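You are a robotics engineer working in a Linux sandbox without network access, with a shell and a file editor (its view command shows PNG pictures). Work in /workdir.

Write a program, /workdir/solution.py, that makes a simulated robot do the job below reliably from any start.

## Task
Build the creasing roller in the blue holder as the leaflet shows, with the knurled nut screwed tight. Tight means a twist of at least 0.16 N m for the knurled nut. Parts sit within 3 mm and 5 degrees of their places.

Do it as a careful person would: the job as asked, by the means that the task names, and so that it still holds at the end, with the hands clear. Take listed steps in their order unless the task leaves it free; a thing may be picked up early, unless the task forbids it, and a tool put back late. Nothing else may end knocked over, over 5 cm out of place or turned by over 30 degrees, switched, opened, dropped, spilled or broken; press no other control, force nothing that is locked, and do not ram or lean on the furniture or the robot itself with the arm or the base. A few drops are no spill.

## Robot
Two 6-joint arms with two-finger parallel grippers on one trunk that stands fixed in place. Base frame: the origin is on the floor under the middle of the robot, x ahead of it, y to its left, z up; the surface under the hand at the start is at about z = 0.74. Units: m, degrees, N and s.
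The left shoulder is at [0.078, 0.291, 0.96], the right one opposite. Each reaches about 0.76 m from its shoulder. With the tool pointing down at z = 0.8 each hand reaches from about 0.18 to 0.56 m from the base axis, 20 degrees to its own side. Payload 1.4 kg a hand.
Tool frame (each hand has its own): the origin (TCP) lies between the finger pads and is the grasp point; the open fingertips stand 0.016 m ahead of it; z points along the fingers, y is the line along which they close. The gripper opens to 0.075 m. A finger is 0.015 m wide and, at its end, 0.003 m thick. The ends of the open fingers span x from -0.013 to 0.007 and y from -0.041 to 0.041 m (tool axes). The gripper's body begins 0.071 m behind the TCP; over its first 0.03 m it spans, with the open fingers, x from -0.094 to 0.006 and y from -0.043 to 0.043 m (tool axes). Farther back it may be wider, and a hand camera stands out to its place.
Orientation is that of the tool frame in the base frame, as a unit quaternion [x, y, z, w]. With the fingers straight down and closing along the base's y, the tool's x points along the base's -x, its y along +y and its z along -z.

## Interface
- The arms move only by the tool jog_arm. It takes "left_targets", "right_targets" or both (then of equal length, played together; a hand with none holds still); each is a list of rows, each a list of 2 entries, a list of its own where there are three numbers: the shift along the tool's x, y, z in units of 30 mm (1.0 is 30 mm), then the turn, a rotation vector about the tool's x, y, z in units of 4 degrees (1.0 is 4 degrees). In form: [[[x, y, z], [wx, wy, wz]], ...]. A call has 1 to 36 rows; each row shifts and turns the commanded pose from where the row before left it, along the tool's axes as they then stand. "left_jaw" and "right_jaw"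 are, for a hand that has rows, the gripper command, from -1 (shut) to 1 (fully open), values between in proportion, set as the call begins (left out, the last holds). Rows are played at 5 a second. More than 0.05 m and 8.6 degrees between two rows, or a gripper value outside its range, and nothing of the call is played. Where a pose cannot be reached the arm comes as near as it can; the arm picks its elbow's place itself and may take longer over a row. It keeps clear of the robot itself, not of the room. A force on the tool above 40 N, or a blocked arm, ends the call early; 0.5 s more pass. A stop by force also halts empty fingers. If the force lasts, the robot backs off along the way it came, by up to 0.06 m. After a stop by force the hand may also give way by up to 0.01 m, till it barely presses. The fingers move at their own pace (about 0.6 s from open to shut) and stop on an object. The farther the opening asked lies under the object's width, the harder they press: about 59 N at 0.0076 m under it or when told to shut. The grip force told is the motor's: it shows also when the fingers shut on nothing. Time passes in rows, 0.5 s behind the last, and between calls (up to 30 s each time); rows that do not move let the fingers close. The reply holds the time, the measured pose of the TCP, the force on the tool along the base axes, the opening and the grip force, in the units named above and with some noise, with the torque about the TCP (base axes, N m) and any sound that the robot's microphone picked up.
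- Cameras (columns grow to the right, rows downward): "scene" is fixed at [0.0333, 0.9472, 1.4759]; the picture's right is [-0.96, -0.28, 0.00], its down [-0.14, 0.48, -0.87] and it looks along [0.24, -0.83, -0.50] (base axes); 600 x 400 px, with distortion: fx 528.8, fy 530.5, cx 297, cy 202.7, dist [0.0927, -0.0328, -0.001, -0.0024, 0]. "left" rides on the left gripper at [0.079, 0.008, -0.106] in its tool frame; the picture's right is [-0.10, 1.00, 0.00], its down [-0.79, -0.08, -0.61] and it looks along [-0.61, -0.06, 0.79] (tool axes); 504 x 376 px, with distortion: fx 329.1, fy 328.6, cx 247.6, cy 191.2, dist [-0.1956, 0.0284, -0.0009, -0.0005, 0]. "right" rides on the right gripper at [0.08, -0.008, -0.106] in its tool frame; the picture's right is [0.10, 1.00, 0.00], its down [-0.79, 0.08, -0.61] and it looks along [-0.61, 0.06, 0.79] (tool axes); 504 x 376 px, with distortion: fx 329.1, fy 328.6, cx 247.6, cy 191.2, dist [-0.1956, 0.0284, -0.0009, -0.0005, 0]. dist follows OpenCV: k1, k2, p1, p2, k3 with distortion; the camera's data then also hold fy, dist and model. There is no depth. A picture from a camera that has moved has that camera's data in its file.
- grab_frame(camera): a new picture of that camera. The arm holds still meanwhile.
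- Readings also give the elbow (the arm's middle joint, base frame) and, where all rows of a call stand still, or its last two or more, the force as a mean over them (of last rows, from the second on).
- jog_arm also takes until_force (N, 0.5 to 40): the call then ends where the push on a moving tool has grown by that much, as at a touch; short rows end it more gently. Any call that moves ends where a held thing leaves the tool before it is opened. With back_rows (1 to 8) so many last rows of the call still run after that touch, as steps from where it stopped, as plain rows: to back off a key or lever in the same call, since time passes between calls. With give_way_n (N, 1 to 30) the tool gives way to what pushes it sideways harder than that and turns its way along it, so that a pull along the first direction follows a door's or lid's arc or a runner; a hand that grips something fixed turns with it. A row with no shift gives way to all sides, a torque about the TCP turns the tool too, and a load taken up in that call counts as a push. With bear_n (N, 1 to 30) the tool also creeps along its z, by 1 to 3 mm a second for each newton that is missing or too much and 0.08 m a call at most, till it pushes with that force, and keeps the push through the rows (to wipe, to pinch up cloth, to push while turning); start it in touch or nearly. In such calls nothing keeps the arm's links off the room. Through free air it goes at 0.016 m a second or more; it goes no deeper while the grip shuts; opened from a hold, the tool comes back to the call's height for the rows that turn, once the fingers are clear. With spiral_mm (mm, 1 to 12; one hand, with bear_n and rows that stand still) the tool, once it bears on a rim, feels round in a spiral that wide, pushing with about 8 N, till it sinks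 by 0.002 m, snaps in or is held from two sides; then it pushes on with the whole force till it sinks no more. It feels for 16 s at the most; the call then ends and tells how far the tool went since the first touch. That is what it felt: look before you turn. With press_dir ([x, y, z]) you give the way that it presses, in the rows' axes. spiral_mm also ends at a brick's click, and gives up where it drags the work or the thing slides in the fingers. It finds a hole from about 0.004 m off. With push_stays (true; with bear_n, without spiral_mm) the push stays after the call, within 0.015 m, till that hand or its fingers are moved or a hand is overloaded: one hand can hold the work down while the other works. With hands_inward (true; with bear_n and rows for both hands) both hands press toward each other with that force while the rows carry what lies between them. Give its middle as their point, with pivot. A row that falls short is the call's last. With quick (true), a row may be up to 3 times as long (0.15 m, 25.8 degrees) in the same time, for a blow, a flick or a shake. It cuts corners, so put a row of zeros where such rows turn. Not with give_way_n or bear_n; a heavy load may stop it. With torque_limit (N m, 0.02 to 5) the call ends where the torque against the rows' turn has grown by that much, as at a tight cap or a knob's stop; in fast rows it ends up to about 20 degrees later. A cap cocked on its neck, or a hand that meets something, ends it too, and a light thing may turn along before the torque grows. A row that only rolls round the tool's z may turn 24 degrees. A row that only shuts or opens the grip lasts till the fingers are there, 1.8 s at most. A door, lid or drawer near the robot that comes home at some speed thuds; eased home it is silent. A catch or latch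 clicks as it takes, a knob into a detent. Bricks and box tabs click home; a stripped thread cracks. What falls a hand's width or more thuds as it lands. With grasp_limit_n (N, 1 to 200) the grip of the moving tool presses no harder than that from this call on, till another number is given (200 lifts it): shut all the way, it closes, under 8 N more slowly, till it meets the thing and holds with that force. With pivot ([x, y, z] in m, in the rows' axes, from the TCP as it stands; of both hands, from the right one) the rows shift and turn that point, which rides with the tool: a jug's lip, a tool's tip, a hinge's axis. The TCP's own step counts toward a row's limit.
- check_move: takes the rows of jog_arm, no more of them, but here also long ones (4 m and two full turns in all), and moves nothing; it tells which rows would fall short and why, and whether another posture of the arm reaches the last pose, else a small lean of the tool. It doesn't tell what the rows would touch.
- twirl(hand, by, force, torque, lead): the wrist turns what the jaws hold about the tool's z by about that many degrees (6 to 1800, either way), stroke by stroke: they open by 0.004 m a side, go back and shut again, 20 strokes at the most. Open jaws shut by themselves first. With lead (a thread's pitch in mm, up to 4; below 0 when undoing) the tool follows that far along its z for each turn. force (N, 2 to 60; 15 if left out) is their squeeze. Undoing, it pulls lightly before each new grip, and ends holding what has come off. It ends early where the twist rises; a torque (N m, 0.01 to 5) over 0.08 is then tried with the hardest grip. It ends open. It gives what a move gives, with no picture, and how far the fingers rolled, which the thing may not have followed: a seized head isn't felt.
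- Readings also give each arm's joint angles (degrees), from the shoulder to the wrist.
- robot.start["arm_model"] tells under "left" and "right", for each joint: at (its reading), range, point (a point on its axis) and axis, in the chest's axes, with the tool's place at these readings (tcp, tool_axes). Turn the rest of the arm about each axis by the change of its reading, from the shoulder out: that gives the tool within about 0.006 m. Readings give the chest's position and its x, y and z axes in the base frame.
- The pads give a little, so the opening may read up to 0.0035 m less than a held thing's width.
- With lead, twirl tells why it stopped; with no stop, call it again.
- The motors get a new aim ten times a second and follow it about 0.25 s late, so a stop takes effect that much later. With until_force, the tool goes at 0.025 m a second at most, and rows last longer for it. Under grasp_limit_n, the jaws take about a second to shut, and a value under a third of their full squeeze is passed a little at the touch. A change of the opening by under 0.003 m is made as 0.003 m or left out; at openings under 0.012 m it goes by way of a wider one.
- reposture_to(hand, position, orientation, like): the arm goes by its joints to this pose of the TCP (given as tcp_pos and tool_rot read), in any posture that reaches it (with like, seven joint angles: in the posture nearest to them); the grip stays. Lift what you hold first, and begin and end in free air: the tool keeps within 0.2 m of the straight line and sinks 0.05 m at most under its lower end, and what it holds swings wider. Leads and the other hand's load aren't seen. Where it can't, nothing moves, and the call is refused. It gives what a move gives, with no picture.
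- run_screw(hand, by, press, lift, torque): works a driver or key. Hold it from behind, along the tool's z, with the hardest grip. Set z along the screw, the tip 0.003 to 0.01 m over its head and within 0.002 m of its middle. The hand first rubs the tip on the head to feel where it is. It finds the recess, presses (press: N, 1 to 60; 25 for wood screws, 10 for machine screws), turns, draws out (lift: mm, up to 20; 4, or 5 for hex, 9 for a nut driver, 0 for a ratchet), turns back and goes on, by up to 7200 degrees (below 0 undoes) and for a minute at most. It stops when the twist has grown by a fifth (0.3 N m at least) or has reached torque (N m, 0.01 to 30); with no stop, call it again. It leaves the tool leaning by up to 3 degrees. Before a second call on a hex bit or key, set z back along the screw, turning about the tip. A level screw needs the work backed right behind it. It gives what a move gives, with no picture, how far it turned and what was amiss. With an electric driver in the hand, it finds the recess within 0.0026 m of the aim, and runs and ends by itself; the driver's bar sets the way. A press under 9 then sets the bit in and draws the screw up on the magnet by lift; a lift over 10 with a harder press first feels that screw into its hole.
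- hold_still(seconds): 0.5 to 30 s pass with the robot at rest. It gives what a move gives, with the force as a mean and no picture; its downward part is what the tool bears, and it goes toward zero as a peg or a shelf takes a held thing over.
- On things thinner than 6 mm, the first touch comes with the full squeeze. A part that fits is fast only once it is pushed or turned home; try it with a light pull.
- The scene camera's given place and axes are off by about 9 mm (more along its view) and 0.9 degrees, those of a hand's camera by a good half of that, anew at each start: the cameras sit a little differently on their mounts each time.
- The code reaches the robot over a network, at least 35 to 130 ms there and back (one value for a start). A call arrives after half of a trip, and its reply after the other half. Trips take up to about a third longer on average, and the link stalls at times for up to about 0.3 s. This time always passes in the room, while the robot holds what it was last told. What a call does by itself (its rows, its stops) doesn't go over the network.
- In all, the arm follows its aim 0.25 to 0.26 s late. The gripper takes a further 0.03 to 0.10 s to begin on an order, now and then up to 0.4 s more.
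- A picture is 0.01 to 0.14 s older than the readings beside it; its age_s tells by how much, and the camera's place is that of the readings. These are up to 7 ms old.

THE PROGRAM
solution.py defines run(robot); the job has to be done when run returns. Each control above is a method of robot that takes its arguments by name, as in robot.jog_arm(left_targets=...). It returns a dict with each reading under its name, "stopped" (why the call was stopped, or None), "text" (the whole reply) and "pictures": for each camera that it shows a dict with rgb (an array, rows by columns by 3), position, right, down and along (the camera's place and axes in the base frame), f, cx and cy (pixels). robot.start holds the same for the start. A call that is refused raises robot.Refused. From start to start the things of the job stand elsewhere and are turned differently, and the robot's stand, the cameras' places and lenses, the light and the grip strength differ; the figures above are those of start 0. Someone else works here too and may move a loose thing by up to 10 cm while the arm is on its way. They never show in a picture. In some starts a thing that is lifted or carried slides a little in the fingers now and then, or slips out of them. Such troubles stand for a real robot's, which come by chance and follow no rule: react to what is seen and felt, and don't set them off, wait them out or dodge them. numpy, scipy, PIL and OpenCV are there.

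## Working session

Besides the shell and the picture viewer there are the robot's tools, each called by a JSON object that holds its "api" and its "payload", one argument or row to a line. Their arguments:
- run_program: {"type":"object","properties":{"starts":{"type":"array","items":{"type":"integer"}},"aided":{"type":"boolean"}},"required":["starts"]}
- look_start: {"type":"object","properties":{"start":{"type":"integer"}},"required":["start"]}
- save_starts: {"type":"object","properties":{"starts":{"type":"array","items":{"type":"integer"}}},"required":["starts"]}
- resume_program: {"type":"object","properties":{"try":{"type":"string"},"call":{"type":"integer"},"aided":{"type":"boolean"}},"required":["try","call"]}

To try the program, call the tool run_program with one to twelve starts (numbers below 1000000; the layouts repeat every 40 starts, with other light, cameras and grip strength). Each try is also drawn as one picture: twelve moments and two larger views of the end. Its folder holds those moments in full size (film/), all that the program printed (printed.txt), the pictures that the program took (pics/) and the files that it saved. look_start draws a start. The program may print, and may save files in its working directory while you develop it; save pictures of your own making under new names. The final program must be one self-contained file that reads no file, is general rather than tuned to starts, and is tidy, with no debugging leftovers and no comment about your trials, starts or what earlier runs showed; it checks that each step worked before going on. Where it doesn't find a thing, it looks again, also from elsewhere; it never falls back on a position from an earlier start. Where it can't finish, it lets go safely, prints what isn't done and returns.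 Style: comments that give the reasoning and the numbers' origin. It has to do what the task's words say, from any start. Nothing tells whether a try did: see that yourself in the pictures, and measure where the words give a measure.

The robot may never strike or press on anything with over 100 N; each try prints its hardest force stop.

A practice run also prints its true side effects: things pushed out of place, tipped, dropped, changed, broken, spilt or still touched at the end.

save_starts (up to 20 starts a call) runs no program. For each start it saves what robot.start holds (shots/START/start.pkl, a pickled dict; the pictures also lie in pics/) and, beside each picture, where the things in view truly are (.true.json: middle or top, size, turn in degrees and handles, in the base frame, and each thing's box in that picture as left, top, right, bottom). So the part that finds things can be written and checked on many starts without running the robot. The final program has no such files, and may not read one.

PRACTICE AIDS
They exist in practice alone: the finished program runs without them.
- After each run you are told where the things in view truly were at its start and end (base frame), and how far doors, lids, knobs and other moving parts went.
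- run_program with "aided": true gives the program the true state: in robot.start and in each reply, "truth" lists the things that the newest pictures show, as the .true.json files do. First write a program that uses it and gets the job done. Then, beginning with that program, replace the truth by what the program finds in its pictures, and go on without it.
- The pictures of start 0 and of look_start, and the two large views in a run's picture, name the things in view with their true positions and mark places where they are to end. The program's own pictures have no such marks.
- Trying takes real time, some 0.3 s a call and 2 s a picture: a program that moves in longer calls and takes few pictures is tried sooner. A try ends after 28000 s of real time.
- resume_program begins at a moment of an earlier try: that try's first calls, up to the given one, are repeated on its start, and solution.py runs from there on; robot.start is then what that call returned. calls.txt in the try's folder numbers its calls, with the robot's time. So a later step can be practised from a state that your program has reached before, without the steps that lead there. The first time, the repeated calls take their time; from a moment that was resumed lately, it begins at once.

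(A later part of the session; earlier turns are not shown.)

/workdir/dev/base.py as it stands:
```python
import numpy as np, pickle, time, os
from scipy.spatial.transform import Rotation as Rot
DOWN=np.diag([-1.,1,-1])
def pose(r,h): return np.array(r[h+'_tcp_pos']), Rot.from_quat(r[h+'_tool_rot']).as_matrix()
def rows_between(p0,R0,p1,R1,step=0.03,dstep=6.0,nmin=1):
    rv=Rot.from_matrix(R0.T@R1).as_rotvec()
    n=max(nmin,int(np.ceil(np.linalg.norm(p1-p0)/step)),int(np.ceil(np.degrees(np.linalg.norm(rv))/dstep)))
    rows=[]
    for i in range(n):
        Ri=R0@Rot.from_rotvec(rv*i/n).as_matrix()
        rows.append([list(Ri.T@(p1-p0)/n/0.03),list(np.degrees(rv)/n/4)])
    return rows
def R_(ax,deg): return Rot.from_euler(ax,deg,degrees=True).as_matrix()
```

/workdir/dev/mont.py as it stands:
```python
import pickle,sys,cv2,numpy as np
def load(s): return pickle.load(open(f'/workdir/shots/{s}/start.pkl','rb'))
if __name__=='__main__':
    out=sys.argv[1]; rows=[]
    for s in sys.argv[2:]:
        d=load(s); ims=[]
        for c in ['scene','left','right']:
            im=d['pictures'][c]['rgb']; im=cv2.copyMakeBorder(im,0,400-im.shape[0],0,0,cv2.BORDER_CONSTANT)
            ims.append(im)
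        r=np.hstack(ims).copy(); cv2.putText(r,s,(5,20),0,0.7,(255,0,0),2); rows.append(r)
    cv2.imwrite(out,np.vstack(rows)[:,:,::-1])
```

View /workdir/v/a.png

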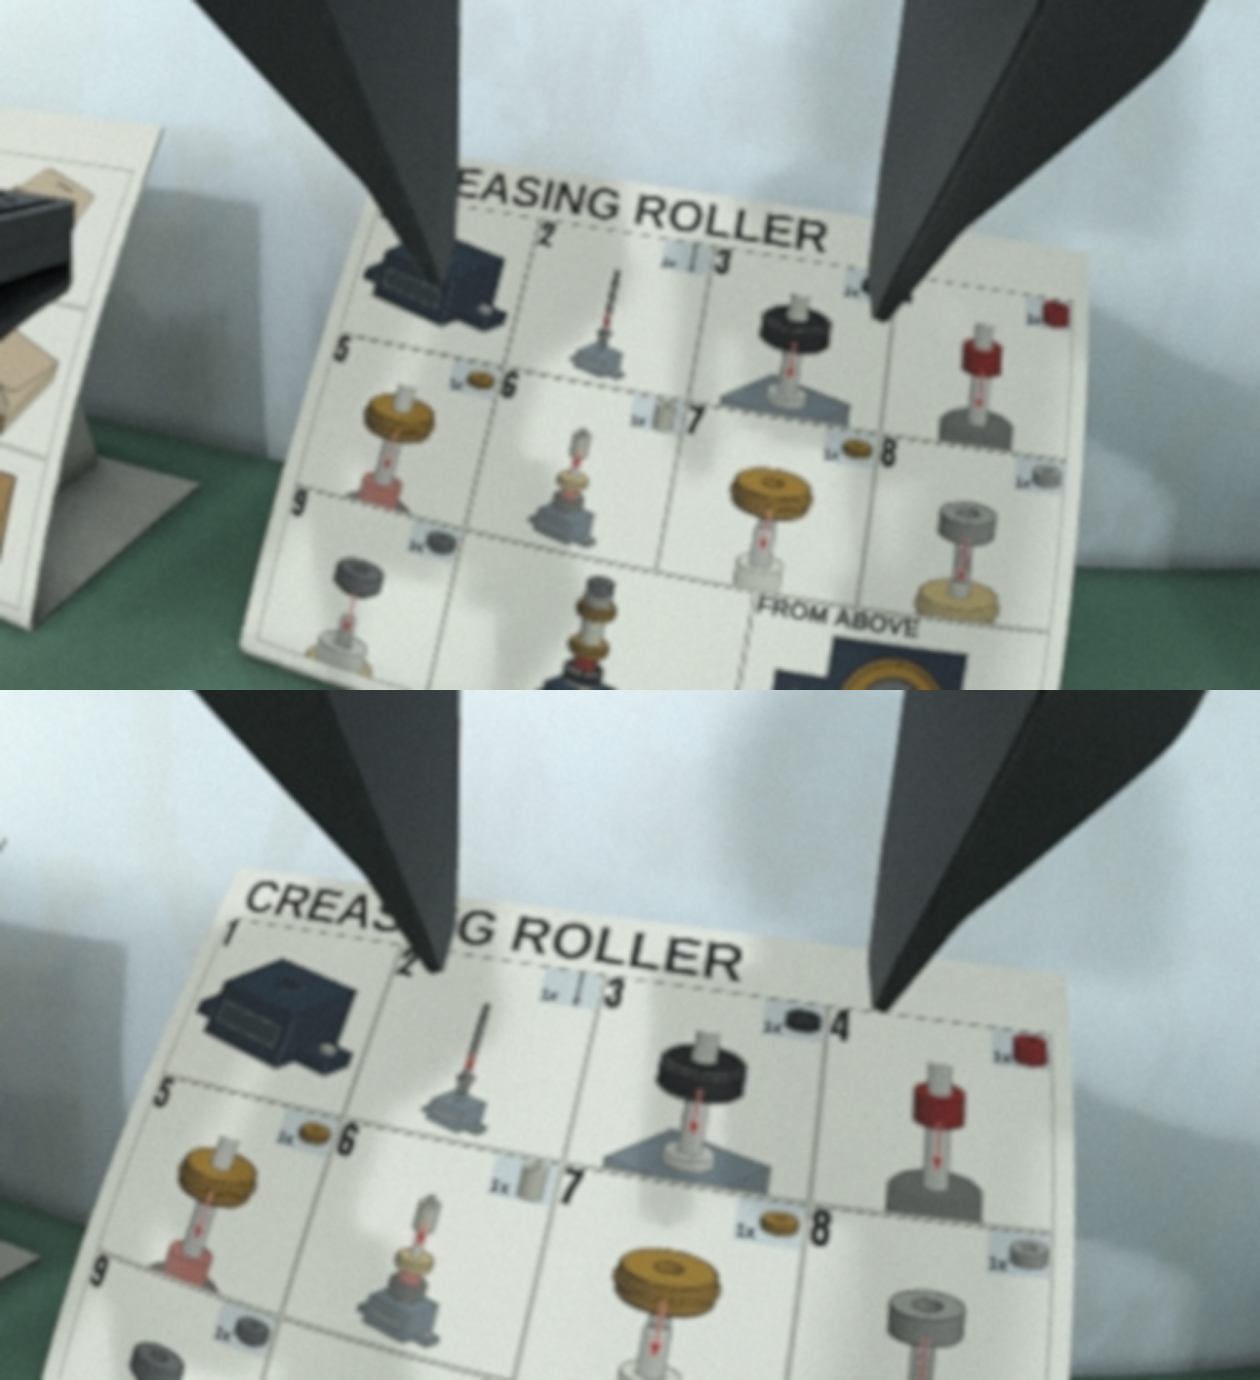

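View /workdir/v/sc1.png

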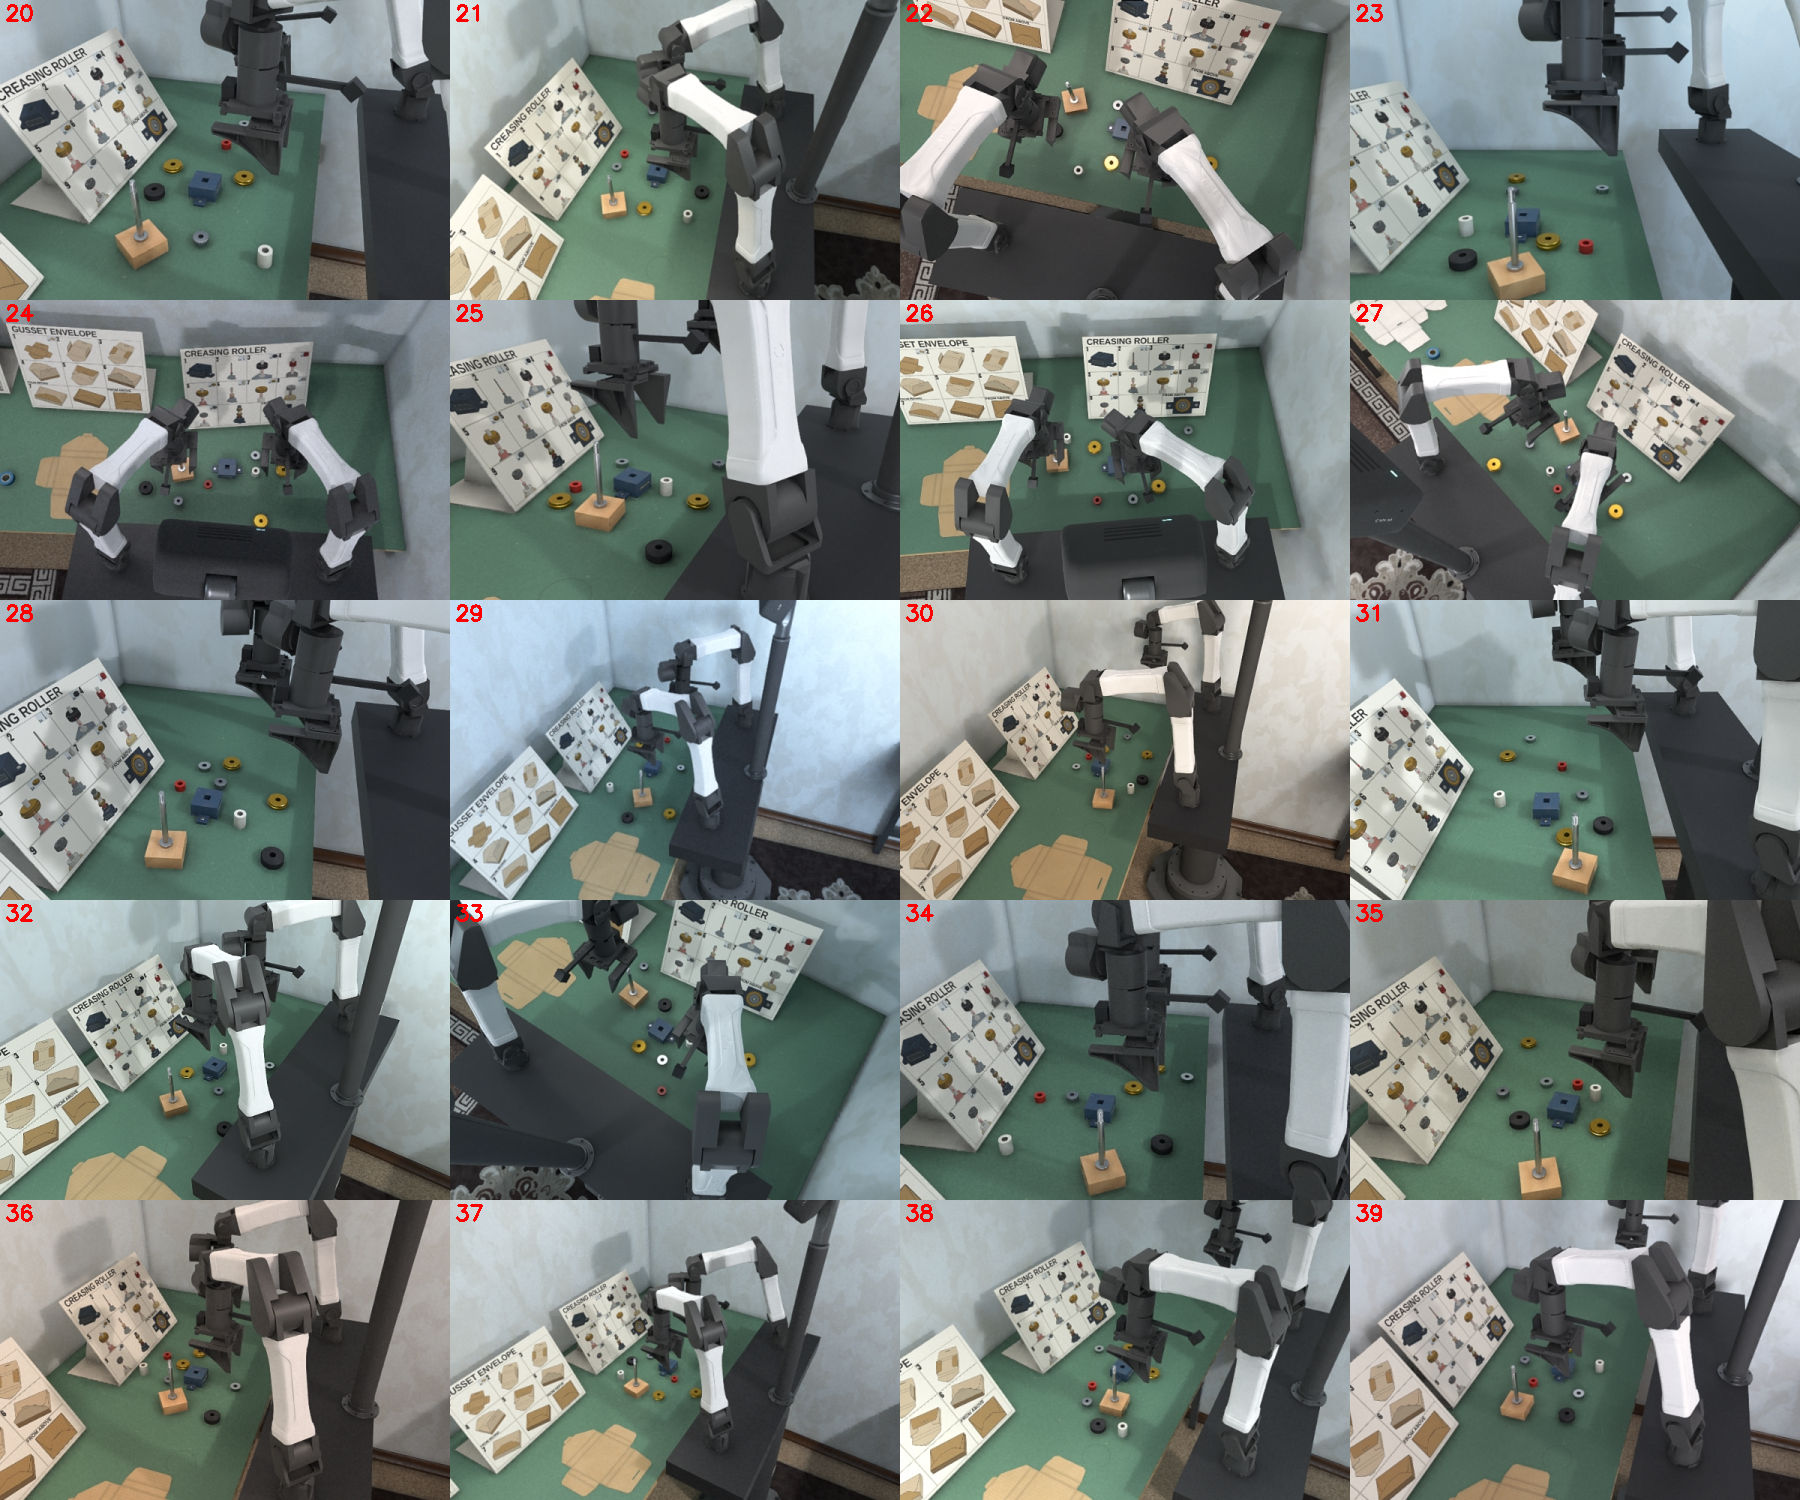

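```bash
cd /workdir; cat > dev/kin.py <<'E'
import numpy as np
from scipy.spatial.transform import Rotation as Rot
def rotv(v):
    t=np.linalg.norm(v)
    if t<1e-12: return np.eye(3)
    k=np.asarray(v)/t; K=np.array([[0,-k[2],k[1]],[k[2],0,-k[0]],[-k[1],k[0],0]])
    return np.eye(3)+np.sin(t)*K+(1-np.cos(t))*K@K
def logR(R): return Rot.from_matrix(R).as_rotvec()
J=[0,1,3,4,5,6]
class Kin:
    def __init__(s,start,h):
        m=start['arm_model'][h]; c=np.array(start['chest position'])
        s.q0=np.radians(m['at'])[J]; s.lim=np.radians(m['range'])[J]
        s.pt=np.array(m['point'])[J]+c; s.ax=np.array(m['axis'])[J]; s.ax/=np.linalg.norm(s.ax,axis=1)[:,None]
        s.p0=np.array(m['tcp'])+c; s.R0=Rot.from_matrix(np.array(m['tool_axes']).T).as_matrix()
    def fk(s,q,full=False):
        R=np.eye(3); t=np.zeros(3); P=[];A=[]
        for i in range(6):
            P.append(R@s.pt[i]+t); A.append(R@s.ax[i])
            Q=rotv(s.ax[i]*(q[i]-s.q0[i])); t=t+R@(s.pt[i]-Q@s.pt[i]); R=R@Q
        p=R@s.p0+t; Rt=R@s.R0
        if full: return p,Rt,np.array(P),np.array(A)
        return p,Rt
    def ik(s,p,R,q=None,it=40):
        q=(s.q0 if q is None else q).copy()
        for _ in range(it):
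            a,B,P,A=s.fk(q,True); e=np.r_[p-a,0.2*logR(R@B.T)]
            if np.linalg.norm(e)<1e-5: break
            Jm=np.vstack([np.cross(A,a-P).T,0.2*A.T])
            d=np.linalg.solve(Jm.T@Jm+1e-5*np.eye(6),Jm.T@e); d*=min(1,0.4/np.abs(d).max())
            q=np.clip(q+d,s.lim[:,0],s.lim[:,1])
        return q,np.linalg.norm(e)
E
python3 - <<'E'
import sys; sys.path.insert(0,'/workdir/dev')
from mont import load
from kin import *
from base import *
import json
k=Kin(load(0),'left')
for s in (1,2,13,35):
    d=load(s); p,R=k.fk(np.radians(d['left_joint angles'])[J]); print(p-d['left_tcp_pos'],np.degrees(logR(R@pose(d,'left')[1].T)))
print(np.linalg.norm(np.diff(k.pt,axis=0),axis=1))
# radial reach vs tilt and z
for z in (0.755,0.80,0.85,0.93,1.0,1.05):
    out=[]
    for tilt in (-20,-10,0,10,20,30,40,50):
        ok=[r for r in np.arange(0.1,0.8,0.01) if (lambda a: a[1]<1e-3 and a[0][2]>np.radians(35))(k.ik(np.array([0.06+r,0.3,z]),R_('y',-tilt)@DOWN))]
        out.append(f"{tilt}:{ok[0]:.2f}-{ok[-1]:.2f}" if ok else f"{tilt}:-")
    print(z,out)
zs=set(); dist=[]
for s in range(40):
    th={}
    for c in ['scene','left','right']:
        for t in json.load(open(f'/workdir/shots/{s}/pics/000_{c}.true.json'))['things']:
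            th[(t['name'],tuple(t['centre']))]=t
    for t in th.values():
        if 'size' in t and 'env' not in t['name']:
            zs.add((t['name'],tuple(t['size']),tuple(t['foot_top_z']),t['tilt']))
            if t['name']!='leaflet':
                c=t['centre']; dist.append(np.hypot(c[0]-0.06,abs(c[1])-0.3))
for z in sorted(zs): print(z)
print(np.sort(dist)[-30:].round(3),np.sort(dist)[:10].round(3))
E
```

```text
[-0.00038739 -0.00032872 -0.00043892] [-0.02135825  0.0561327  -0.01014858]
[-9.83156515e-05  1.18167310e-04  1.55381296e-04] [-0.05161474  0.02317699  0.01881394]
[-4.64570366e-04  4.75083803e-05  3.31294287e-04] [ 0.03245769  0.0196255  -0.00802066]
[-9.58270804e-06 -6.09664610e-05 -7.47939652e-05] [-0.03699995  0.06277636  0.00441025]
[0.04554624 0.26400032 0.25225729 0.08389094 0.05294308]
0.755 ['-20:0.10-0.40', '-10:0.10-0.44', '0:0.10-0.48', '10:0.10-0.52', '20:0.14-0.56', '30:0.19-0.60', '40:0.23-0.64', '50:0.26-0.68']
0.8 ['-20:0.10-0.39', '-10:0.10-0.43', '0:0.10-0.47', '10:0.10-0.51', '20:0.10-0.56', '30:0.15-0.60', '40:0.21-0.64', '50:0.26-0.68']
0.85 ['-20:0.10-0.37', '-10:0.10-0.42', '0:0.10-0.46', '10:0.10-0.50', '20:0.10-0.55', '30:0.10-0.59', '40:0.12-0.63', '50:0.21-0.67']
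0.93 ['-20:0.10-0.29', '-10:0.10-0.36', '0:0.10-0.43', '10:0.10-0.47', '20:0.10-0.52', '30:0.10-0.56', '40:0.10-0.61', '50:0.12-0.65']
1.0 ['-20:-', '-10:0.15-0.22', '0:0.10-0.35', '10:0.10-0.43', '20:0.10-0.48', '30:0.10-0.53', '40:0.10-0.58', '50:0.10-0.62']
1.05 ['-20:-', '-10:-', '0:-', '10:0.15-0.36', '20:0.10-0.44', '30:0.10-0.49', '40:0.10-0.54', '50:0.10-0.59']
('creasing wheel', (0.048, 0.048, 0.014), (0.74, 0.754), 0)
('feed wheel', (0.046, 0.046, 0.018), (0.74, 0.758), 0)
('knurled nut', (0.031, 0.031, 0.015), (0.74, 0.755), 0)
('leaflet', (0.42, 0.193, 0.265), (0.74, 1.005), 0)
('long spacer', (0.026, 0.026, 0.032), (0.74, 0.772), 0)
('short spacer', (0.026, 0.026, 0.016), (0.74, 0.756), 0)
('spindle block', (0.07, 0.07, 0.03), (0.74, 0.77), 0)
('steel collar', (0.032, 0.032, 0.012), (0.74, 0.752), 0)
('steel spindle', (0.026, 0.026, 0.153), (0.748, 0.901), 0)
[0.542 0.542 0.544 0.552 0.553 0.556 0.557 0.559 0.56  0.563 0.564 0.565
 0.566 0.567 0.569 0.572 0.585 0.585 0.589 0.59  0.593 0.597 0.6   0.602
 0.605 0.609 0.614 0.622 0.623 0.647] [0.161 0.165 0.19  0.193 0.196 0.219 0.221 0.225 0.238 0.242]
```

```bash
cd /workdir; cat > dev/rig.py <<'E'
import numpy as np, pickle, time, os, atexit
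from kin import *
DOWN=np.diag([-1.,1,-1])
def R_(ax,deg): return Rot.from_euler(ax,deg,degrees=True).as_matrix()
def pose(r,h): return np.array(r[h+'_tcp_pos']), Rot.from_quat(r[h+'_tool_rot']).as_matrix()
def rows_between(p0,R0,p1,R1,step=0.03,dstep=6.0,nmin=1):
    rv=logR(R0.T@R1)
    n=max(nmin,int(np.ceil(np.linalg.norm(p1-p0)/step)),int(np.ceil(np.degrees(np.linalg.norm(rv))/dstep)))
    rows=[]
    for i in range(n):
        Ri=R0@rotv(rv*i/n)
        rows.append([[float(v) for v in Ri.T@(p1-p0)/n/0.03],[float(v) for v in np.degrees(rv)/n/4]])
    return rows
def ori(yaw,tilt): return R_('z',yaw)@R_('y',-tilt)@DOWN
class Rig:
    def __init__(s,robot):
        s.robot=robot; s.r=robot.start; s.log=[('start',{},robot.start)]
        s.cmd={h:pose(s.r,h) for h in('left','right')}
        s.kin={h:Kin(robot.start,h) for h in('left','right')}
    def call(s,name,**k):
        r=getattr(s.robot,name)(**k); s.log.append((name,k,r))
        if 'clock' in r: s.r=r
        return r
    def move(s,h,p,R,step=0.03,dstep=6,**k):
        p=np.array(p,float); rows=rows_between(*s.cmd[h],p,R,step,dstep)
        for i in range(0,len(rows),36):
            r=s.call('jog_arm',**{h+'_targets':rows[i:i+36]},**k)
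        s.cmd[h]=(p,R)
        if 'out of reach' in r['text'] or r['stopped']:
            print('!!',[l for l in r['text'].split('\n') if 'reach' in l],r['stopped']); s.cmd[h]=pose(r,h)
        return r
    def jaw(s,h,v,**k): return s.call('jog_arm',**{h+'_targets':[[[0,0,0],[0,0,0]]],h+'_jaw':v},**k)
    def look(s,h): return s.call('grab_frame',camera=h)
    def save(s): pickle.dump(s.log,open('log.pkl','wb'))
    def yaw(s,h,p): return np.degrees(np.arctan2(p[1]-(0.3 if h=='left' else -0.3),p[0]-0.06))
    def park(s,h):
        sg=1 if h=='left' else -1
        p=s.cmd[h][0].copy(); p[2]=max(p[2],1.0)
        s.move(h,p,s.cmd[h][1]); s.move(h,(0.25,sg*0.36,1.0),DOWN)
E
cat > solution.py <<'E'
import sys
sys.path.insert(0,'/workdir/dev')
from rig import *
def run(robot):
    g=Rig(robot); rng=np.random.default_rng(1)
    try:
        T={}
        for t in robot.start['truth']: T.setdefault(t['name'],[]).append(np.array(t['centre']))
        c=np.mean([v[0] for k,v in T.items() if 'env' not in k and k!='leaflet'],axis=0)
        for h,o in (('right','left'),('left','right')):
            g.park(o)
            n=0
            while n<36:
                tilt=rng.uniform(0,25); 
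                tgt=c+rng.uniform(-0.06,0.06,3)*[1,1,0]
                yaw=g.yaw(h,tgt)+rng.uniform(-45,45)
                R=ori(yaw,tilt); z=rng.uniform(0.94,1.0)
                # aim the upper part of the picture at the target
                d=R@np.array([-0.35,0,0.94]); cam_off=R@np.array([0.079,0,-0.106])
                camz=z+cam_off[2]; cam=tgt-d*(tgt[2]-camz)/d[2]; p=cam-cam_off
                if p[0]<0.22: continue
                q,e=g.kin[h].ik(p,R)
                if e>1e-3 or q[2]<0.6: continue
                g.move(h,p,R); g.look(h); n+=1
            for v in (1,0.5,0,-0.5,-1,1):
                g.jaw(h,v); g.look(h)
            g.park(h)
    finally: g.save()
E
```

```text
(no output)
```

{"api": "run_program", "payload": {
  "starts": [8,5,27],
  "aided": true
}}

```text
start 8: the program ran to its end; ended at 173 s after 176 calls; force stops 0; side effects: none; picture: runs/005_start8/film.png
truly, at the start (base frame, m): steel spindle middle [0.343, 0.122, 0.824], turned -107.0 degrees; feed wheel middle [0.524, -0.101, 0.749], turned 37.0 degrees; short spacer middle [0.234, -0.164, 0.748], turned -80.0 degrees; creasing wheel middle [0.288, -0.105, 0.747], turned -173.0 degrees; long spacer middle [0.428, -0.153, 0.756], turned -128.0 degrees; creasing wheel middle [0.273, 0.009, 0.747], turned -93.0 degrees; steel collar middle [0.439, 0.024, 0.746], turned -156.0 degrees; knurled nut middle [0.315, -0.29, 0.747], turned 112.0 degrees; spindle block middle [0.343, 0.122, 0.755], turned -107.0 degrees; gusset envelope right flap middle [0.349, 0.331, 0.741], turned to -0.0 degrees (shut 90.0, open 0.0); gusset envelope right gusset middle [0.349, 0.36, 0.741], turned to -0.0 degrees (shut 90.0, open 0.0); leaflet middle [0.702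, -0.095, 0.873], turned -96.0 degrees; gusset envelope middle [0.349, 0.45, 0.741], turned -90.0 degrees; gusset envelope bottom gusset middle [0.281, 0.45, 0.741], turned to 0.0 degrees (shut 90.0, open 0.0); gusset envelope bottom flap middle [0.233, 0.45, 0.741], turned to 0.0 degrees (shut 90.0, open 0.0); gusset envelope top gusset middle [0.419, 0.45, 0.741], turned to 0.0 degrees (shut 90.0, open 0.0)
truly, at the end (base frame, m): steel spindle middle [0.343, 0.122, 0.824], turned -107.0 degrees; feed wheel middle [0.524, -0.101, 0.749], turned 37.0 degrees; short spacer middle [0.234, -0.164, 0.748], turned -80.0 degrees; creasing wheel middle [0.288, -0.105, 0.747], turned -173.0 degrees; long spacer middle [0.428, -0.153, 0.756], turned -128.0 degrees; creasing wheel middle [0.273, 0.009, 0.747], turned -93.0 degrees; steel collar middle [0.439, 0.024, 0.746], turned -156.0 degrees; knurled nut middle [0.315, -0.29, 0.747], turned 112.0 degrees; gusset envelope right flap middle [0.349, 0.331, 0.741], turned to -0.0 degrees (shut 90.0, open 0.0); spindle block middle [0.343, 0.122, 0.755], turned -107.0 degrees
truly, parts that move: gusset envelope right flap turns from 90 (shut) to 0 (open) degrees: -0 at the start, -0 to -0 on the way, -0 at the end; gusset envelope right gusset turns from 90 (shut) to 0 (open) degrees: -0 at the start, -0 to -0 on the way, -0 at the end; gusset envelope bottom gusset turns from 90 (shut) to 0 (open) degrees: 0 at the start, 0 to 0 on the way, 0 at the end; gusset envelope bottom flap turns from 90 (shut) to 0 (open) degrees: 0 at the start, 0 to 0 on the way, 0 at the end; gusset envelope top gusset turns from 90 (shut) to 0 (open) degrees: 0 at the start, 0 to 0 on the way, 0 at the end; gusset envelope top flap turns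 from 90 (shut) to 0 (open) degrees: 0 at the start, 0 to 0 on the way, 0 at the end; gusset envelope left gusset turns from 90 (shut) to 0 (open) degrees: -0 at the start, -0 to -0 on the way, -0 at the end; gusset envelope tab turns from 90 (shut) to 0 (open) degrees: 0 at the start, 0 to 0 on the way, 0 at the end

start 5: the program ran to its end; ended at 176 s after 176 calls; force stops 0; side effects: none; picture: runs/005_start5/film.png
truly, at the start (base frame, m): steel spindle middle [0.446, 0.118, 0.824], turned -102.0 degrees; feed wheel middle [0.306, 0.103, 0.749], turned 17.0 degrees; short spacer middle [0.249, -0.113, 0.748], turned 116.0 degrees; creasing wheel middle [0.423, -0.178, 0.747], turned 145.0 degrees; long spacer middle [0.435, -0.073, 0.756], turned 11.0 degrees; creasing wheel middle [0.243, 0.018, 0.747], turned 16.0 degrees; steel collar middle [0.448, 0.041, 0.746], turned -17.0 degrees; knurled nut middle [0.493, -0.203, 0.747], turned -92.0 degrees; spindle block middle [0.446, 0.118, 0.755], turned -102.0 degrees; gusset envelope right flap middle [0.349, 0.381, 0.741], turned to -0.0 degrees (shut 90.0, open 0.0); gusset envelope right gusset middle [0.349, 0.41, 0.741], turned to -0.0 degrees (shut 90.0, open 0.0); leaflet middle [0.688, -0.008, 0.873], turned -85.0 degrees
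truly, at the end (base frame, m): steel spindle middle [0.446, 0.118, 0.824], turned -102.0 degrees; feed wheel middle [0.306, 0.103, 0.749], turned 17.0 degrees; short spacer middle [0.249, -0.113, 0.748], turned 116.0 degrees; creasing wheel middle [0.423, -0.178, 0.747], turned 145.0 degrees; long spacer middle [0.435, -0.073, 0.756], turned 11.0 degrees; creasing wheel middle [0.243, 0.018, 0.747], turned 16.0 degrees; steel collar middle [0.448, 0.041, 0.746], turned -17.0 degrees; knurled nut middle [0.493, -0.203, 0.747], turned -92.0 degrees; gusset envelope right flap middle [0.349, 0.381, 0.741], turned to -0.0 degrees (shut 90.0, open 0.0); gusset envelope right gusset middle [0.349, 0.41, 0.741], turned to -0.0 degrees (shut 90.0, open 0.0); gusset envelope bottom flap middle [0.233, 0.5, 0.741], turned to 0.0 degrees (shut 90.0, open 0.0); gusset envelope bottom gusset middle [0.281, 0.5, 0.741], turned to 0.0 degrees (shut 90.0, open 0.0); gusset envelope middle [0.349, 0.5, 0.741], turned -90.0 degrees; gusset envelope top gusset middle [0.419, 0.5, 0.741], turned to 0.0 degrees (shut 90.0, open 0.0); gusset envelope top flap middle [0.454, 0.5, 0.741], turned to 0.0 degrees (shut 90.0, open 0.0); gusset envelope tab middle [0.492, 0.5, 0.741], turned to 0.0 degrees (shut 90.0, open 0.0)
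truly, parts that move: gusset envelope right flap turns from 90 (shut) to 0 (open) degrees: -0 at the start, -0 to -0 on the way, -0 at the end; gusset envelope right gusset turns from 90 (shut) to 0 (open) degrees: -0 at the start, -0 to -0 on the way, -0 at the end; gusset envelope bottom flap turns from 90 (shut) to 0 (open) degrees: 0 at the start, 0 to 0 on the way, 0 at the end; gusset envelope bottom gusset turns from 90 (shut) to 0 (open) degrees: 0 at the start, 0 to 0 on the way, 0 at the end; gusset envelope top gusset turns from 90 (shut) to 0 (open) degrees: 0 at the start, 0 to 0 on the way, 0 at the end; gusset envelope top flap turns from 90 (shut) to 0 (open) degrees: 0 at the start, 0 to 0 on the way, 0 at the end; gusset envelope left gusset turns from 90 (shut) to 0 (open) degrees: -0 at the start, -0 to -0 on the way, -0 at the end; gusset envelope tab turns from 90 (shut) to 0 (open) degrees: 0 at the start, 0 to 0 on the way, 0 at the end

start 27: the program ran to its end; ended at 175 s after 176 calls; force stops 0; side effects: none; picture: runs/005_start27/film.png
truly, at the start (base frame, m): steel spindle middle [0.468, 0.148, 0.824], turned -108.0 degrees; feed wheel middle [0.302, -0.059, 0.749], turned -140.0 degrees; short spacer middle [0.307, 0.012, 0.748], turned 88.0 degrees; creasing wheel middle [0.206, 0.223, 0.747], turned 73.0 degrees; long spacer middle [0.328, 0.072, 0.756], turned -17.0 degrees; creasing wheel middle [0.397, -0.17, 0.747], turned 36.0 degrees; steel collar middle [0.503, -0.113, 0.746], turned 104.0 degrees; knurled nut middle [0.344, 0.199, 0.747], turned 166.0 degrees; spindle block middle [0.468, 0.148, 0.755], turned -108.0 degrees; gusset envelope right flap middle [0.349, 0.381, 0.741],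 turned to -0.0 degrees (shut 90.0, open 0.0); gusset envelope right gusset middle [0.349, 0.41, 0.741], turned to -0.0 degrees (shut 90.0, open 0.0); leaflet middle [0.703, -0.025, 0.873], turned -86.0 degrees; gusset envelope bottom gusset middle [0.281, 0.5, 0.741], turned to 0.0 degrees (shut 90.0, open 0.0); gusset envelope middle [0.349, 0.5, 0.741], turned -90.0 degrees; gusset envelope bottom flap middle [0.233, 0.5, 0.741], turned to 0.0 degrees (shut 90.0, open 0.0); gusset envelope top gusset middle [0.419, 0.5, 0.741], turned to 0.0 degrees (shut 90.0, open 0.0)
truly, at the end (base frame, m): steel spindle middle [0.468, 0.148, 0.824], turned -108.0 degrees; feed wheel middle [0.302, -0.059, 0.749], turned -140.0 degrees; short spacer middle [0.307, 0.012, 0.748], turned 88.0 degrees; creasing wheel middle [0.206, 0.223, 0.747], turned 73.0 degrees; long spacer middle [0.328, 0.072, 0.756], turned -17.0 degrees; creasing wheel middle [0.397, -0.17, 0.747], turned 36.0 degrees; steel collar middle [0.503, -0.113, 0.746], turned 104.0 degrees; knurled nut middle [0.344, 0.199, 0.747], turned 166.0 degrees; gusset envelope right flap middle [0.349, 0.381, 0.741], turned to -0.0 degrees (shut 90.0, open 0.0); gusset envelope right gusset middle [0.349, 0.41, 0.741], turned to -0.0 degrees (shut 90.0, open 0.0); gusset envelope bottom flap middle [0.233, 0.5, 0.741], turned to 0.0 degrees (shut 90.0, open 0.0); gusset envelope bottom gusset middle [0.281, 0.5, 0.741], turned to 0.0 degrees (shut 90.0, open 0.0); gusset envelope middle [0.349, 0.5, 0.741], turned -90.0 degrees; gusset envelope top gusset middle [0.419, 0.5, 0.741], turned to 0.0 degrees (shut 90.0, open 0.0); gusset envelope top flap middle [0.454, 0.5, 0.741], turned to 0.0 degrees (shut 90.0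, open 0.0); gusset envelope tab middle [0.492, 0.5, 0.741], turned to 0.0 degrees (shut 90.0, open 0.0)
truly, parts that move: gusset envelope right flap turns from 90 (shut) to 0 (open) degrees: -0 at the start, -0 to -0 on the way, -0 at the end; gusset envelope right gusset turns from 90 (shut) to 0 (open) degrees: -0 at the start, -0 to -0 on the way, -0 at the end; gusset envelope bottom gusset turns from 90 (shut) to 0 (open) degrees: 0 at the start, 0 to 0 on the way, 0 at the end; gusset envelope bottom flap turns from 90 (shut) to 0 (open) degrees: 0 at the start, 0 to 0 on the way, 0 at the end; gusset envelope top gusset turns from 90 (shut) to 0 (open) degrees: 0 at the start, 0 to 0 on the way, 0 at the end; gusset envelope top flap turns from 90 (shut) to 0 (open) degrees: 0 at the start, 0 to 0 on the way, 0 at the end; gusset envelope left gusset turns from 90 (shut) to 0 (open) degrees: -0 at the start, -0 to -0 on the way, -0 at the end; gusset envelope left flap turns from 90 (shut) to 0 (open) degrees: -0 at the start, -0 to -0 on the way, -0 at the end
```

```bash
cd /workdir; cat runs/005_start*/printed.txt; df -h . | tail -1; du -sh runs/005_start8; cat > dev/show.py <<'E'
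import pickle,sys,cv2,numpy as np
def frames(run):
    log=pickle.load(open(f'/workdir/runs/{run}/log.pkl','rb')); out=[]; last=None
    for i,(n,k,r) in enumerate(log):
        if 'clock' in r: last=r
        if n=='grab_frame': out.append((i,k['camera'],r['pictures'][k['camera']],last,r.get('truth')))
    return log,out
def grid(ims,cols,path,labels=None):
    ims=[np.ascontiguousarray(i).copy() for i in ims]
    if labels:
        for i,l in zip(ims,labels): cv2.putText(i,str(l),(4,16),0,0.5,(255,0,255),1)
    H=max(i.shape[0] for i in ims); W=max(i.shape[1] for i in ims)
    ims=[cv2.copyMakeBorder(i,0,H-i.shape[0],0,W-i.shape[1],0) for i in ims]
    while len(ims)%cols: ims.append(np.zeros_like(ims[0]))
    cv2.imwrite(path,np.vstack([np.hstack(ims[i:i+cols]) for i in range(0,len(ims),cols)])[:,:,::-1])
E
python3 - <<'E'
import sys; sys.path.insert(0,'/workdir/dev')
from show import *
log,fr=frames('005_start8')
sel=[0,1,2,3,4,5,36,38,40,42,43,44]
grid([fr[i][2]['rgb'] for i in sel],3,'/workdir/v/a.png',sel)
print(fr[0][4])
E
```

```text
/dev/vda        252G  1.7G   80G   3% /
74M	runs/005_start8
[{'name': 'steel spindle', 'centre': [0.343, 0.122, 0.824], 'size': [0.026, 0.026, 0.153], 'yaw': -107.0, 'tilt': 0, 'foot_top_z': [0.748, 0.901]}, {'name': 'feed wheel', 'centre': [0.524, -0.101, 0.749], 'size': [0.046, 0.046, 0.018], 'yaw': 37.0, 'tilt': 0, 'foot_top_z': [0.74, 0.758]}, {'name': 'short spacer', 'centre': [0.234, -0.164, 0.748], 'size': [0.026, 0.026, 0.016], 'yaw': -80.0, 'tilt': 0, 'foot_top_z': [0.74, 0.756]}, {'name': 'creasing wheel', 'centre': [0.288, -0.105, 0.747], 'size': [0.048, 0.048, 0.014], 'yaw': -173.0, 'tilt': 0, 'foot_top_z': [0.74, 0.754]}, {'name': 'long spacer', 'centre': [0.428, -0.153, 0.756], 'size': [0.026, 0.026, 0.032], 'yaw': -128.0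, 'tilt': 0, 'foot_top_z': [0.74, 0.772]}, {'name': 'creasing wheel', 'centre': [0.273, 0.009, 0.747], 'size': [0.048, 0.048, 0.014], 'yaw': -93.0, 'tilt': 0, 'foot_top_z': [0.74, 0.754]}, {'name': 'steel collar', 'centre': [0.439, 0.024, 0.746], 'size': [0.032, 0.032, 0.012], 'yaw': -156.0, 'tilt': 0, 'foot_top_z': [0.74, 0.752]}, {'name': 'knurled nut', 'centre': [0.315, -0.29, 0.747], 'size': [0.031, 0.031, 0.015], 'yaw': 112.0, 'tilt': 0, 'foot_top_z': [0.74, 0.755]}, {'name': 'gusset envelope bottom flap', 'centre': [0.233, 0.45, 0.741], 'handles': [[0.2, 0.431, 0.741]], 'moves': 'turns', 'axis': [0.0, 1.0, 0.0], 'pivot': [0.27, 0.45, 0.741], 'now': 0.0, 'shut_open': [90.0, 0.0]}, {'name': 'gusset envelope bottom gusset', 'centre': [0.281, 0.45, 0.741], 'moves': 'turns', 'axis': [0.0, 1.0, 0.0], 'pivot': [0.292, 0.45, 0.741], 'now': 0.0, 'shut_open': [90.0, 0.0]}, {'name': 'gusset envelope right gusset', 'centre': [0.349, 0.36, 0.741], 'moves': 'turns', 'axis': [-1.0, 0.0, 0.0], 'pivot': [0.349, 0.37, 0.741], 'now': -0.0, 'shut_open': [90.0, 0.0]}, {'name': 'gusset envelope right flap', 'centre': [0.349, 0.331, 0.741], 'handles': [[0.349, 0.318, 0.741]], 'moves': 'turns', 'axis': [-1.0, 0.0, 0.0], 'pivot': [0.349, 0.35, 0.741], 'now': -0.0, 'shut_open': [90.0, 0.0]}, {'name': 'gusset envelope', 'centre': [0.349, 0.45, 0.741], 'size': [0.16, 0.115, 0.002], 'yaw': -90.0, 'tilt': 0, 'foot_top_z': [0.74, 0.741]}, {'name': 'gusset envelope top gusset', 'centre': [0.419, 0.45, 0.741], 'moves': 'turns', 'axis': [0.0, -1.0, 0.0], 'pivot': [0.407, 0.45, 0.741], 'now': 0.0, 'shut_open': [90.0, 0.0]}, {'name': 'spindle block', 'centre': [0.343, 0.122, 0.755], 'size': [0.07, 0.07, 0.03], 'yaw': -107.0, 'tilt': 0, 'foot_top_z': [0.74, 0.77]}, {'name': 'gusset envelope top flap',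 'centre': [0.455, 0.45, 0.741], 'moves': 'turns', 'axis': [0.0, -1.0, 0.0], 'pivot': [0.431, 0.45, 0.741], 'now': 0.0, 'shut_open': [90.0, 0.0]}]
```

View /workdir/v/a.png

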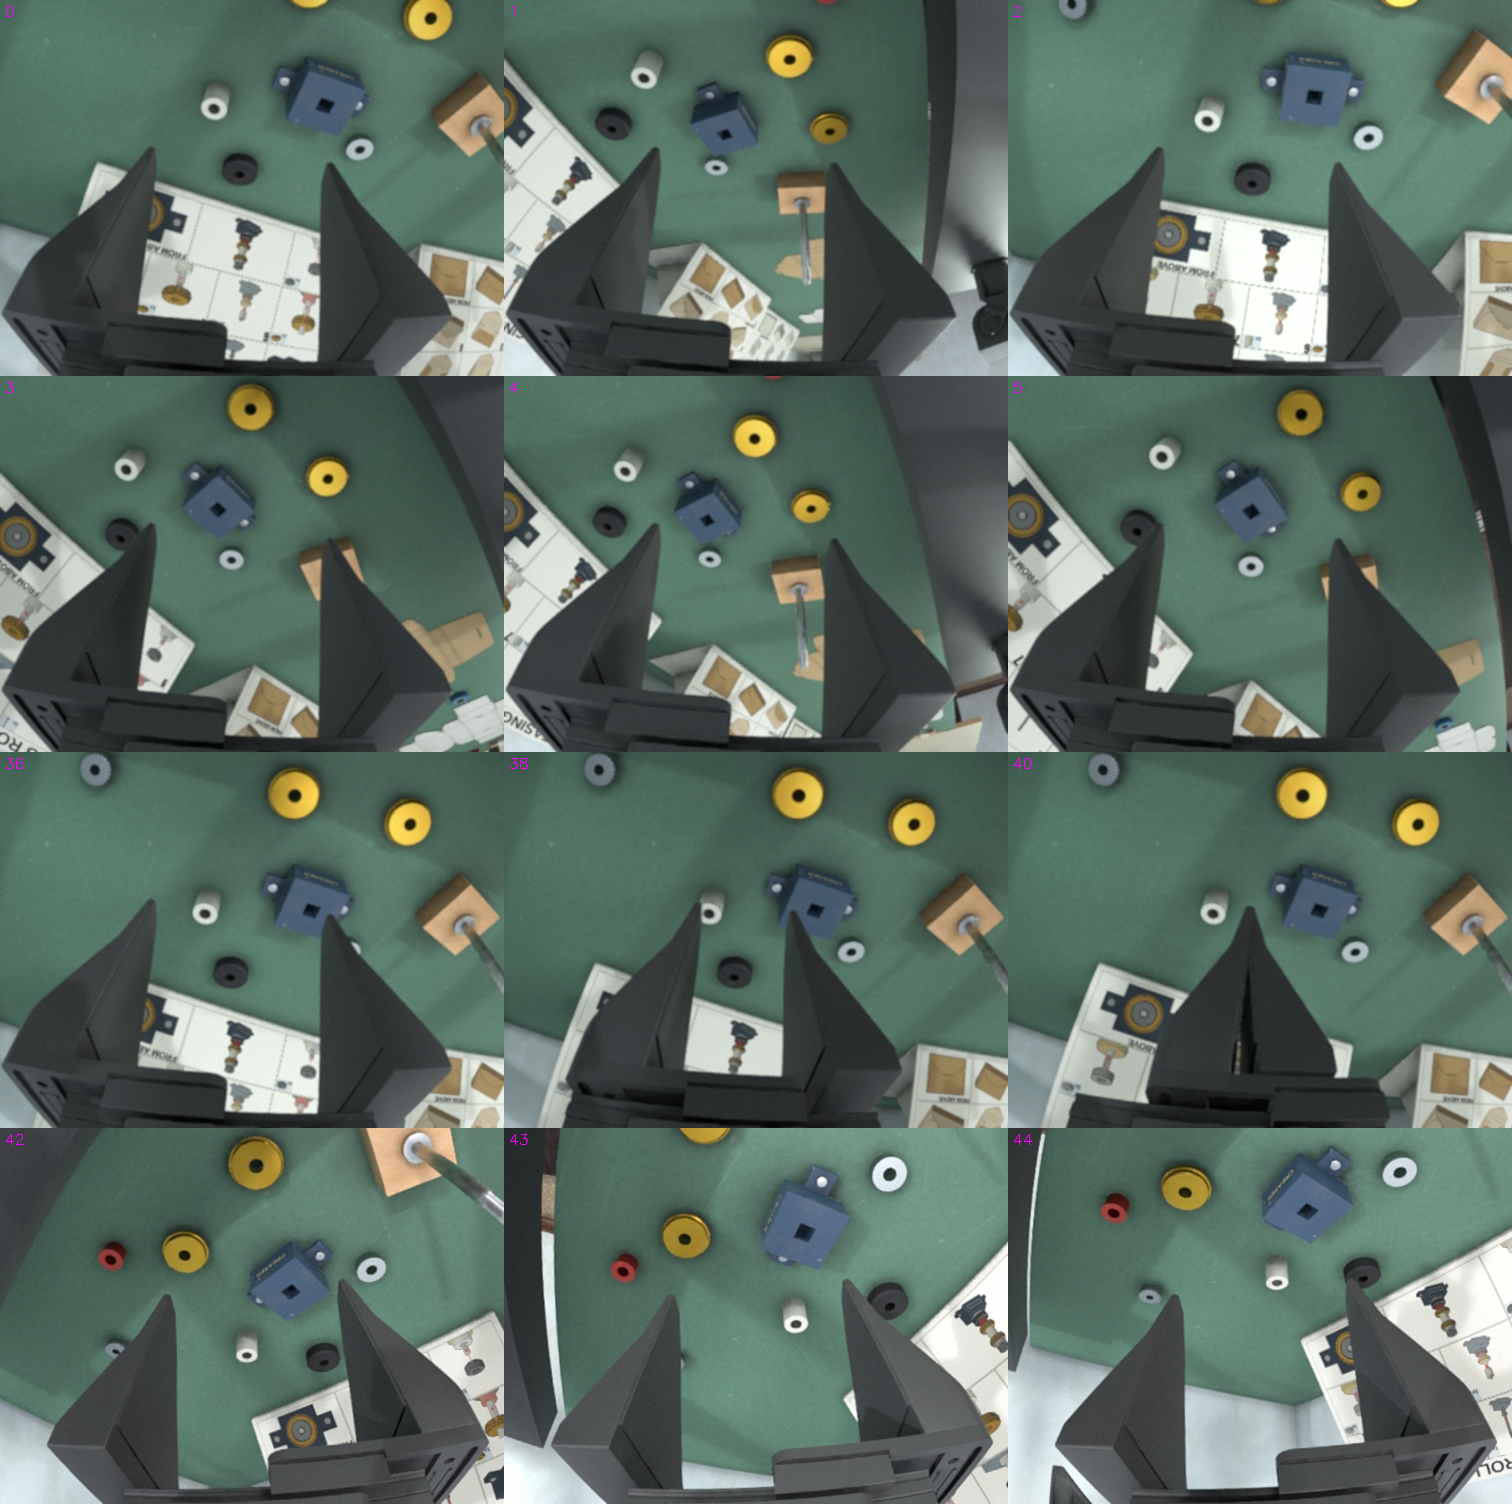

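```bash
cd /workdir; cat > solution.py <<'E'
import sys
sys.path.insert(0,'/workdir/dev')
from rig import *
def run(robot):
    g=Rig(robot)
    try:
        T={}
        for t in robot.start['truth']: T.setdefault(t['name'],[]).append(np.array(t['centre']))
        g.park('left'); h='right'
        for nm in ['knurled nut','short spacer','creasing wheel','long spacer','feed wheel','steel collar']:
            c=T[nm][0]
            for tilt in ((0,25) if np.hypot(c[0]-0.06,c[1]+0.3)<0.44 else (15,30)):
                R=ori(g.yaw(h,c),tilt)
                g.move(h,g.cmd[h][0]*[1,1,0]+[0,0,0.86],g.cmd[h][1])
                g.move(h,[c[0],c[1],0.86],R); g.move(h,[c[0],c[1],0.80],R); g.look(h)
        c=np.array([0.385,-0.035,0.775])
        for yw,tilt in ((0,0),(40,0),(0,30),(60,30)):
            g.move(h,g.cmd[h][0]*[1,1,0]+[0,0,0.86],g.cmd[h][1])
            R=ori(yw,tilt); g.move(h,[c[0],c[1],0.86],R); g.move(h,[c[0],c[1],0.815],R); g.look(h)
        g.park(h); h='left'
        c=T['steel spindle'][0]; yw=g.yaw(h,c)
        for dy,tilt,back,z in ((0,0,0,0.94),(0,0,-0.03,0.94),(0,30,0.0,0.94),(30,30,0.0,0.94),(0,55,0.03,0.92),(30,55,0.03,0.92),(0,55,0.05,0.85),(0,40,0.06,0.81)):
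            R=ori(yw+dy,tilt); d=R_('z',yw+dy)@[1,0,0]
            g.move(h,np.array([c[0],c[1],z])-back*d,R); g.look(h)
        g.park(h)
    finally: g.save()
E
```

```text
(no output)
```

{"api": "run_program", "payload": {
  "starts": [8],
  "aided": true
}}

```text
start 8: the program ran to its end; ended at 92 s after 86 calls; force stops 0; side effects: none; picture: runs/006_start8/film.png
truly, at the start (base frame, m): steel spindle middle [0.343, 0.122, 0.824], turned -107.0 degrees; feed wheel middle [0.524, -0.101, 0.749], turned 37.0 degrees; short spacer middle [0.234, -0.164, 0.748], turned -80.0 degrees; creasing wheel middle [0.288, -0.105, 0.747], turned -173.0 degrees; long spacer middle [0.428, -0.153, 0.756], turned -128.0 degrees; creasing wheel middle [0.273, 0.009, 0.747], turned -93.0 degrees; steel collar middle [0.439, 0.024, 0.746], turned -156.0 degrees; knurled nut middle [0.315, -0.29, 0.747], turned 112.0 degrees; spindle block middle [0.343, 0.122, 0.755], turned -107.0 degrees; gusset envelope right flap middle [0.349, 0.331, 0.741], turned to -0.0 degrees (shut 90.0, open 0.0); gusset envelope right gusset middle [0.349, 0.36, 0.741], turned to -0.0 degrees (shut 90.0, open 0.0); leaflet middle [0.702, -0.095, 0.873], turned -96.0 degrees; gusset envelope middle [0.349, 0.45, 0.741], turned -90.0 degrees; gusset envelope bottom gusset middle [0.281, 0.45, 0.741], turned to 0.0 degrees (shut 90.0, open 0.0); gusset envelope bottom flap middle [0.233, 0.45, 0.741], turned to 0.0 degrees (shut 90.0, open 0.0); gusset envelope top gusset middle [0.419, 0.45, 0.741], turned to 0.0 degrees (shut 90.0, open 0.0)
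truly, at the end (base frame, m): steel spindle middle [0.343, 0.122, 0.824], turned -107.0 degrees; feed wheel middle [0.524, -0.101, 0.749], turned 37.0 degrees; short spacer middle [0.234, -0.164, 0.748], turned -80.0 degrees; creasing wheel middle [0.288, -0.105, 0.747], turned -173.0 degrees; long spacer middle [0.428, -0.153, 0.756], turned -128.0 degrees; creasing wheel middle [0.273, 0.009, 0.747], turned -93.0 degrees; steel collar middle [0.439, 0.024, 0.746], turned -156.0 degrees; knurled nut middle [0.315, -0.29, 0.747], turned 112.0 degrees; gusset envelope right flap middle [0.349, 0.331, 0.741], turned to -0.0 degrees (shut 90.0, open 0.0); spindle block middle [0.343, 0.122, 0.755], turned -107.0 degrees
truly, parts that move: gusset envelope right flap turns from 90 (shut) to 0 (open) degrees: -0 at the start, -0 to -0 on the way, -0 at the end; gusset envelope right gusset turns from 90 (shut) to 0 (open) degrees: -0 at the start, -0 to -0 on the way, -0 at the end; gusset envelope bottom gusset turns from 90 (shut) to 0 (open) degrees: 0 at the start, 0 to 0 on the way, 0 at the end; gusset envelope bottom flap turns from 90 (shut) to 0 (open) degrees: 0 at the start, 0 to 0 on the way, 0 at the end; gusset envelope top gusset turns from 90 (shut) to 0 (open) degrees: 0 at the start, 0 to 0 on the way, 0 at the end; gusset envelope top flap turns from 90 (shut) to 0 (open) degrees: 0 at the start, 0 to 0 on the way, 0 at the end; gusset envelope left gusset turns from 90 (shut) to 0 (open) degrees: -0 at the start, -0 to -0 on the way, -0 at the end
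!! ["left hand out of reach, approached as far as the arm can: row 4 (row 4: the arm would meet the robot's body; short by 0.01 m and 4.0 degrees)"] None
!! ["left hand out of reach, approached as far as the arm can: row 1 (row 1: the arm would meet the robot's body; short by 0.017 m and 5.0 degrees)"] None
```

```bash
cd /workdir; cat runs/006_start8/printed.txt; python3 - <<'E'
import sys; sys.path.insert(0,'/workdir/dev')
from show import *
log,fr=frames('006_start8')
grid([f[2]['rgb'][:280] for f in fr[:16]],4,'/workdir/v/a.png',range(16))
grid([f[2]['rgb'] for f in fr[16:]],4,'/workdir/v/b.png',range(16,24))
E
```

```text
!! ["left hand out of reach, approached as far as the arm can: row 4 (row 4: the arm would meet the robot's body; short by 0.01 m and 4.0 degrees)"] None
!! ["left hand out of reach, approached as far as the arm can: row 1 (row 1: the arm would meet the robot's body; short by 0.017 m and 5.0 degrees)"] None
```

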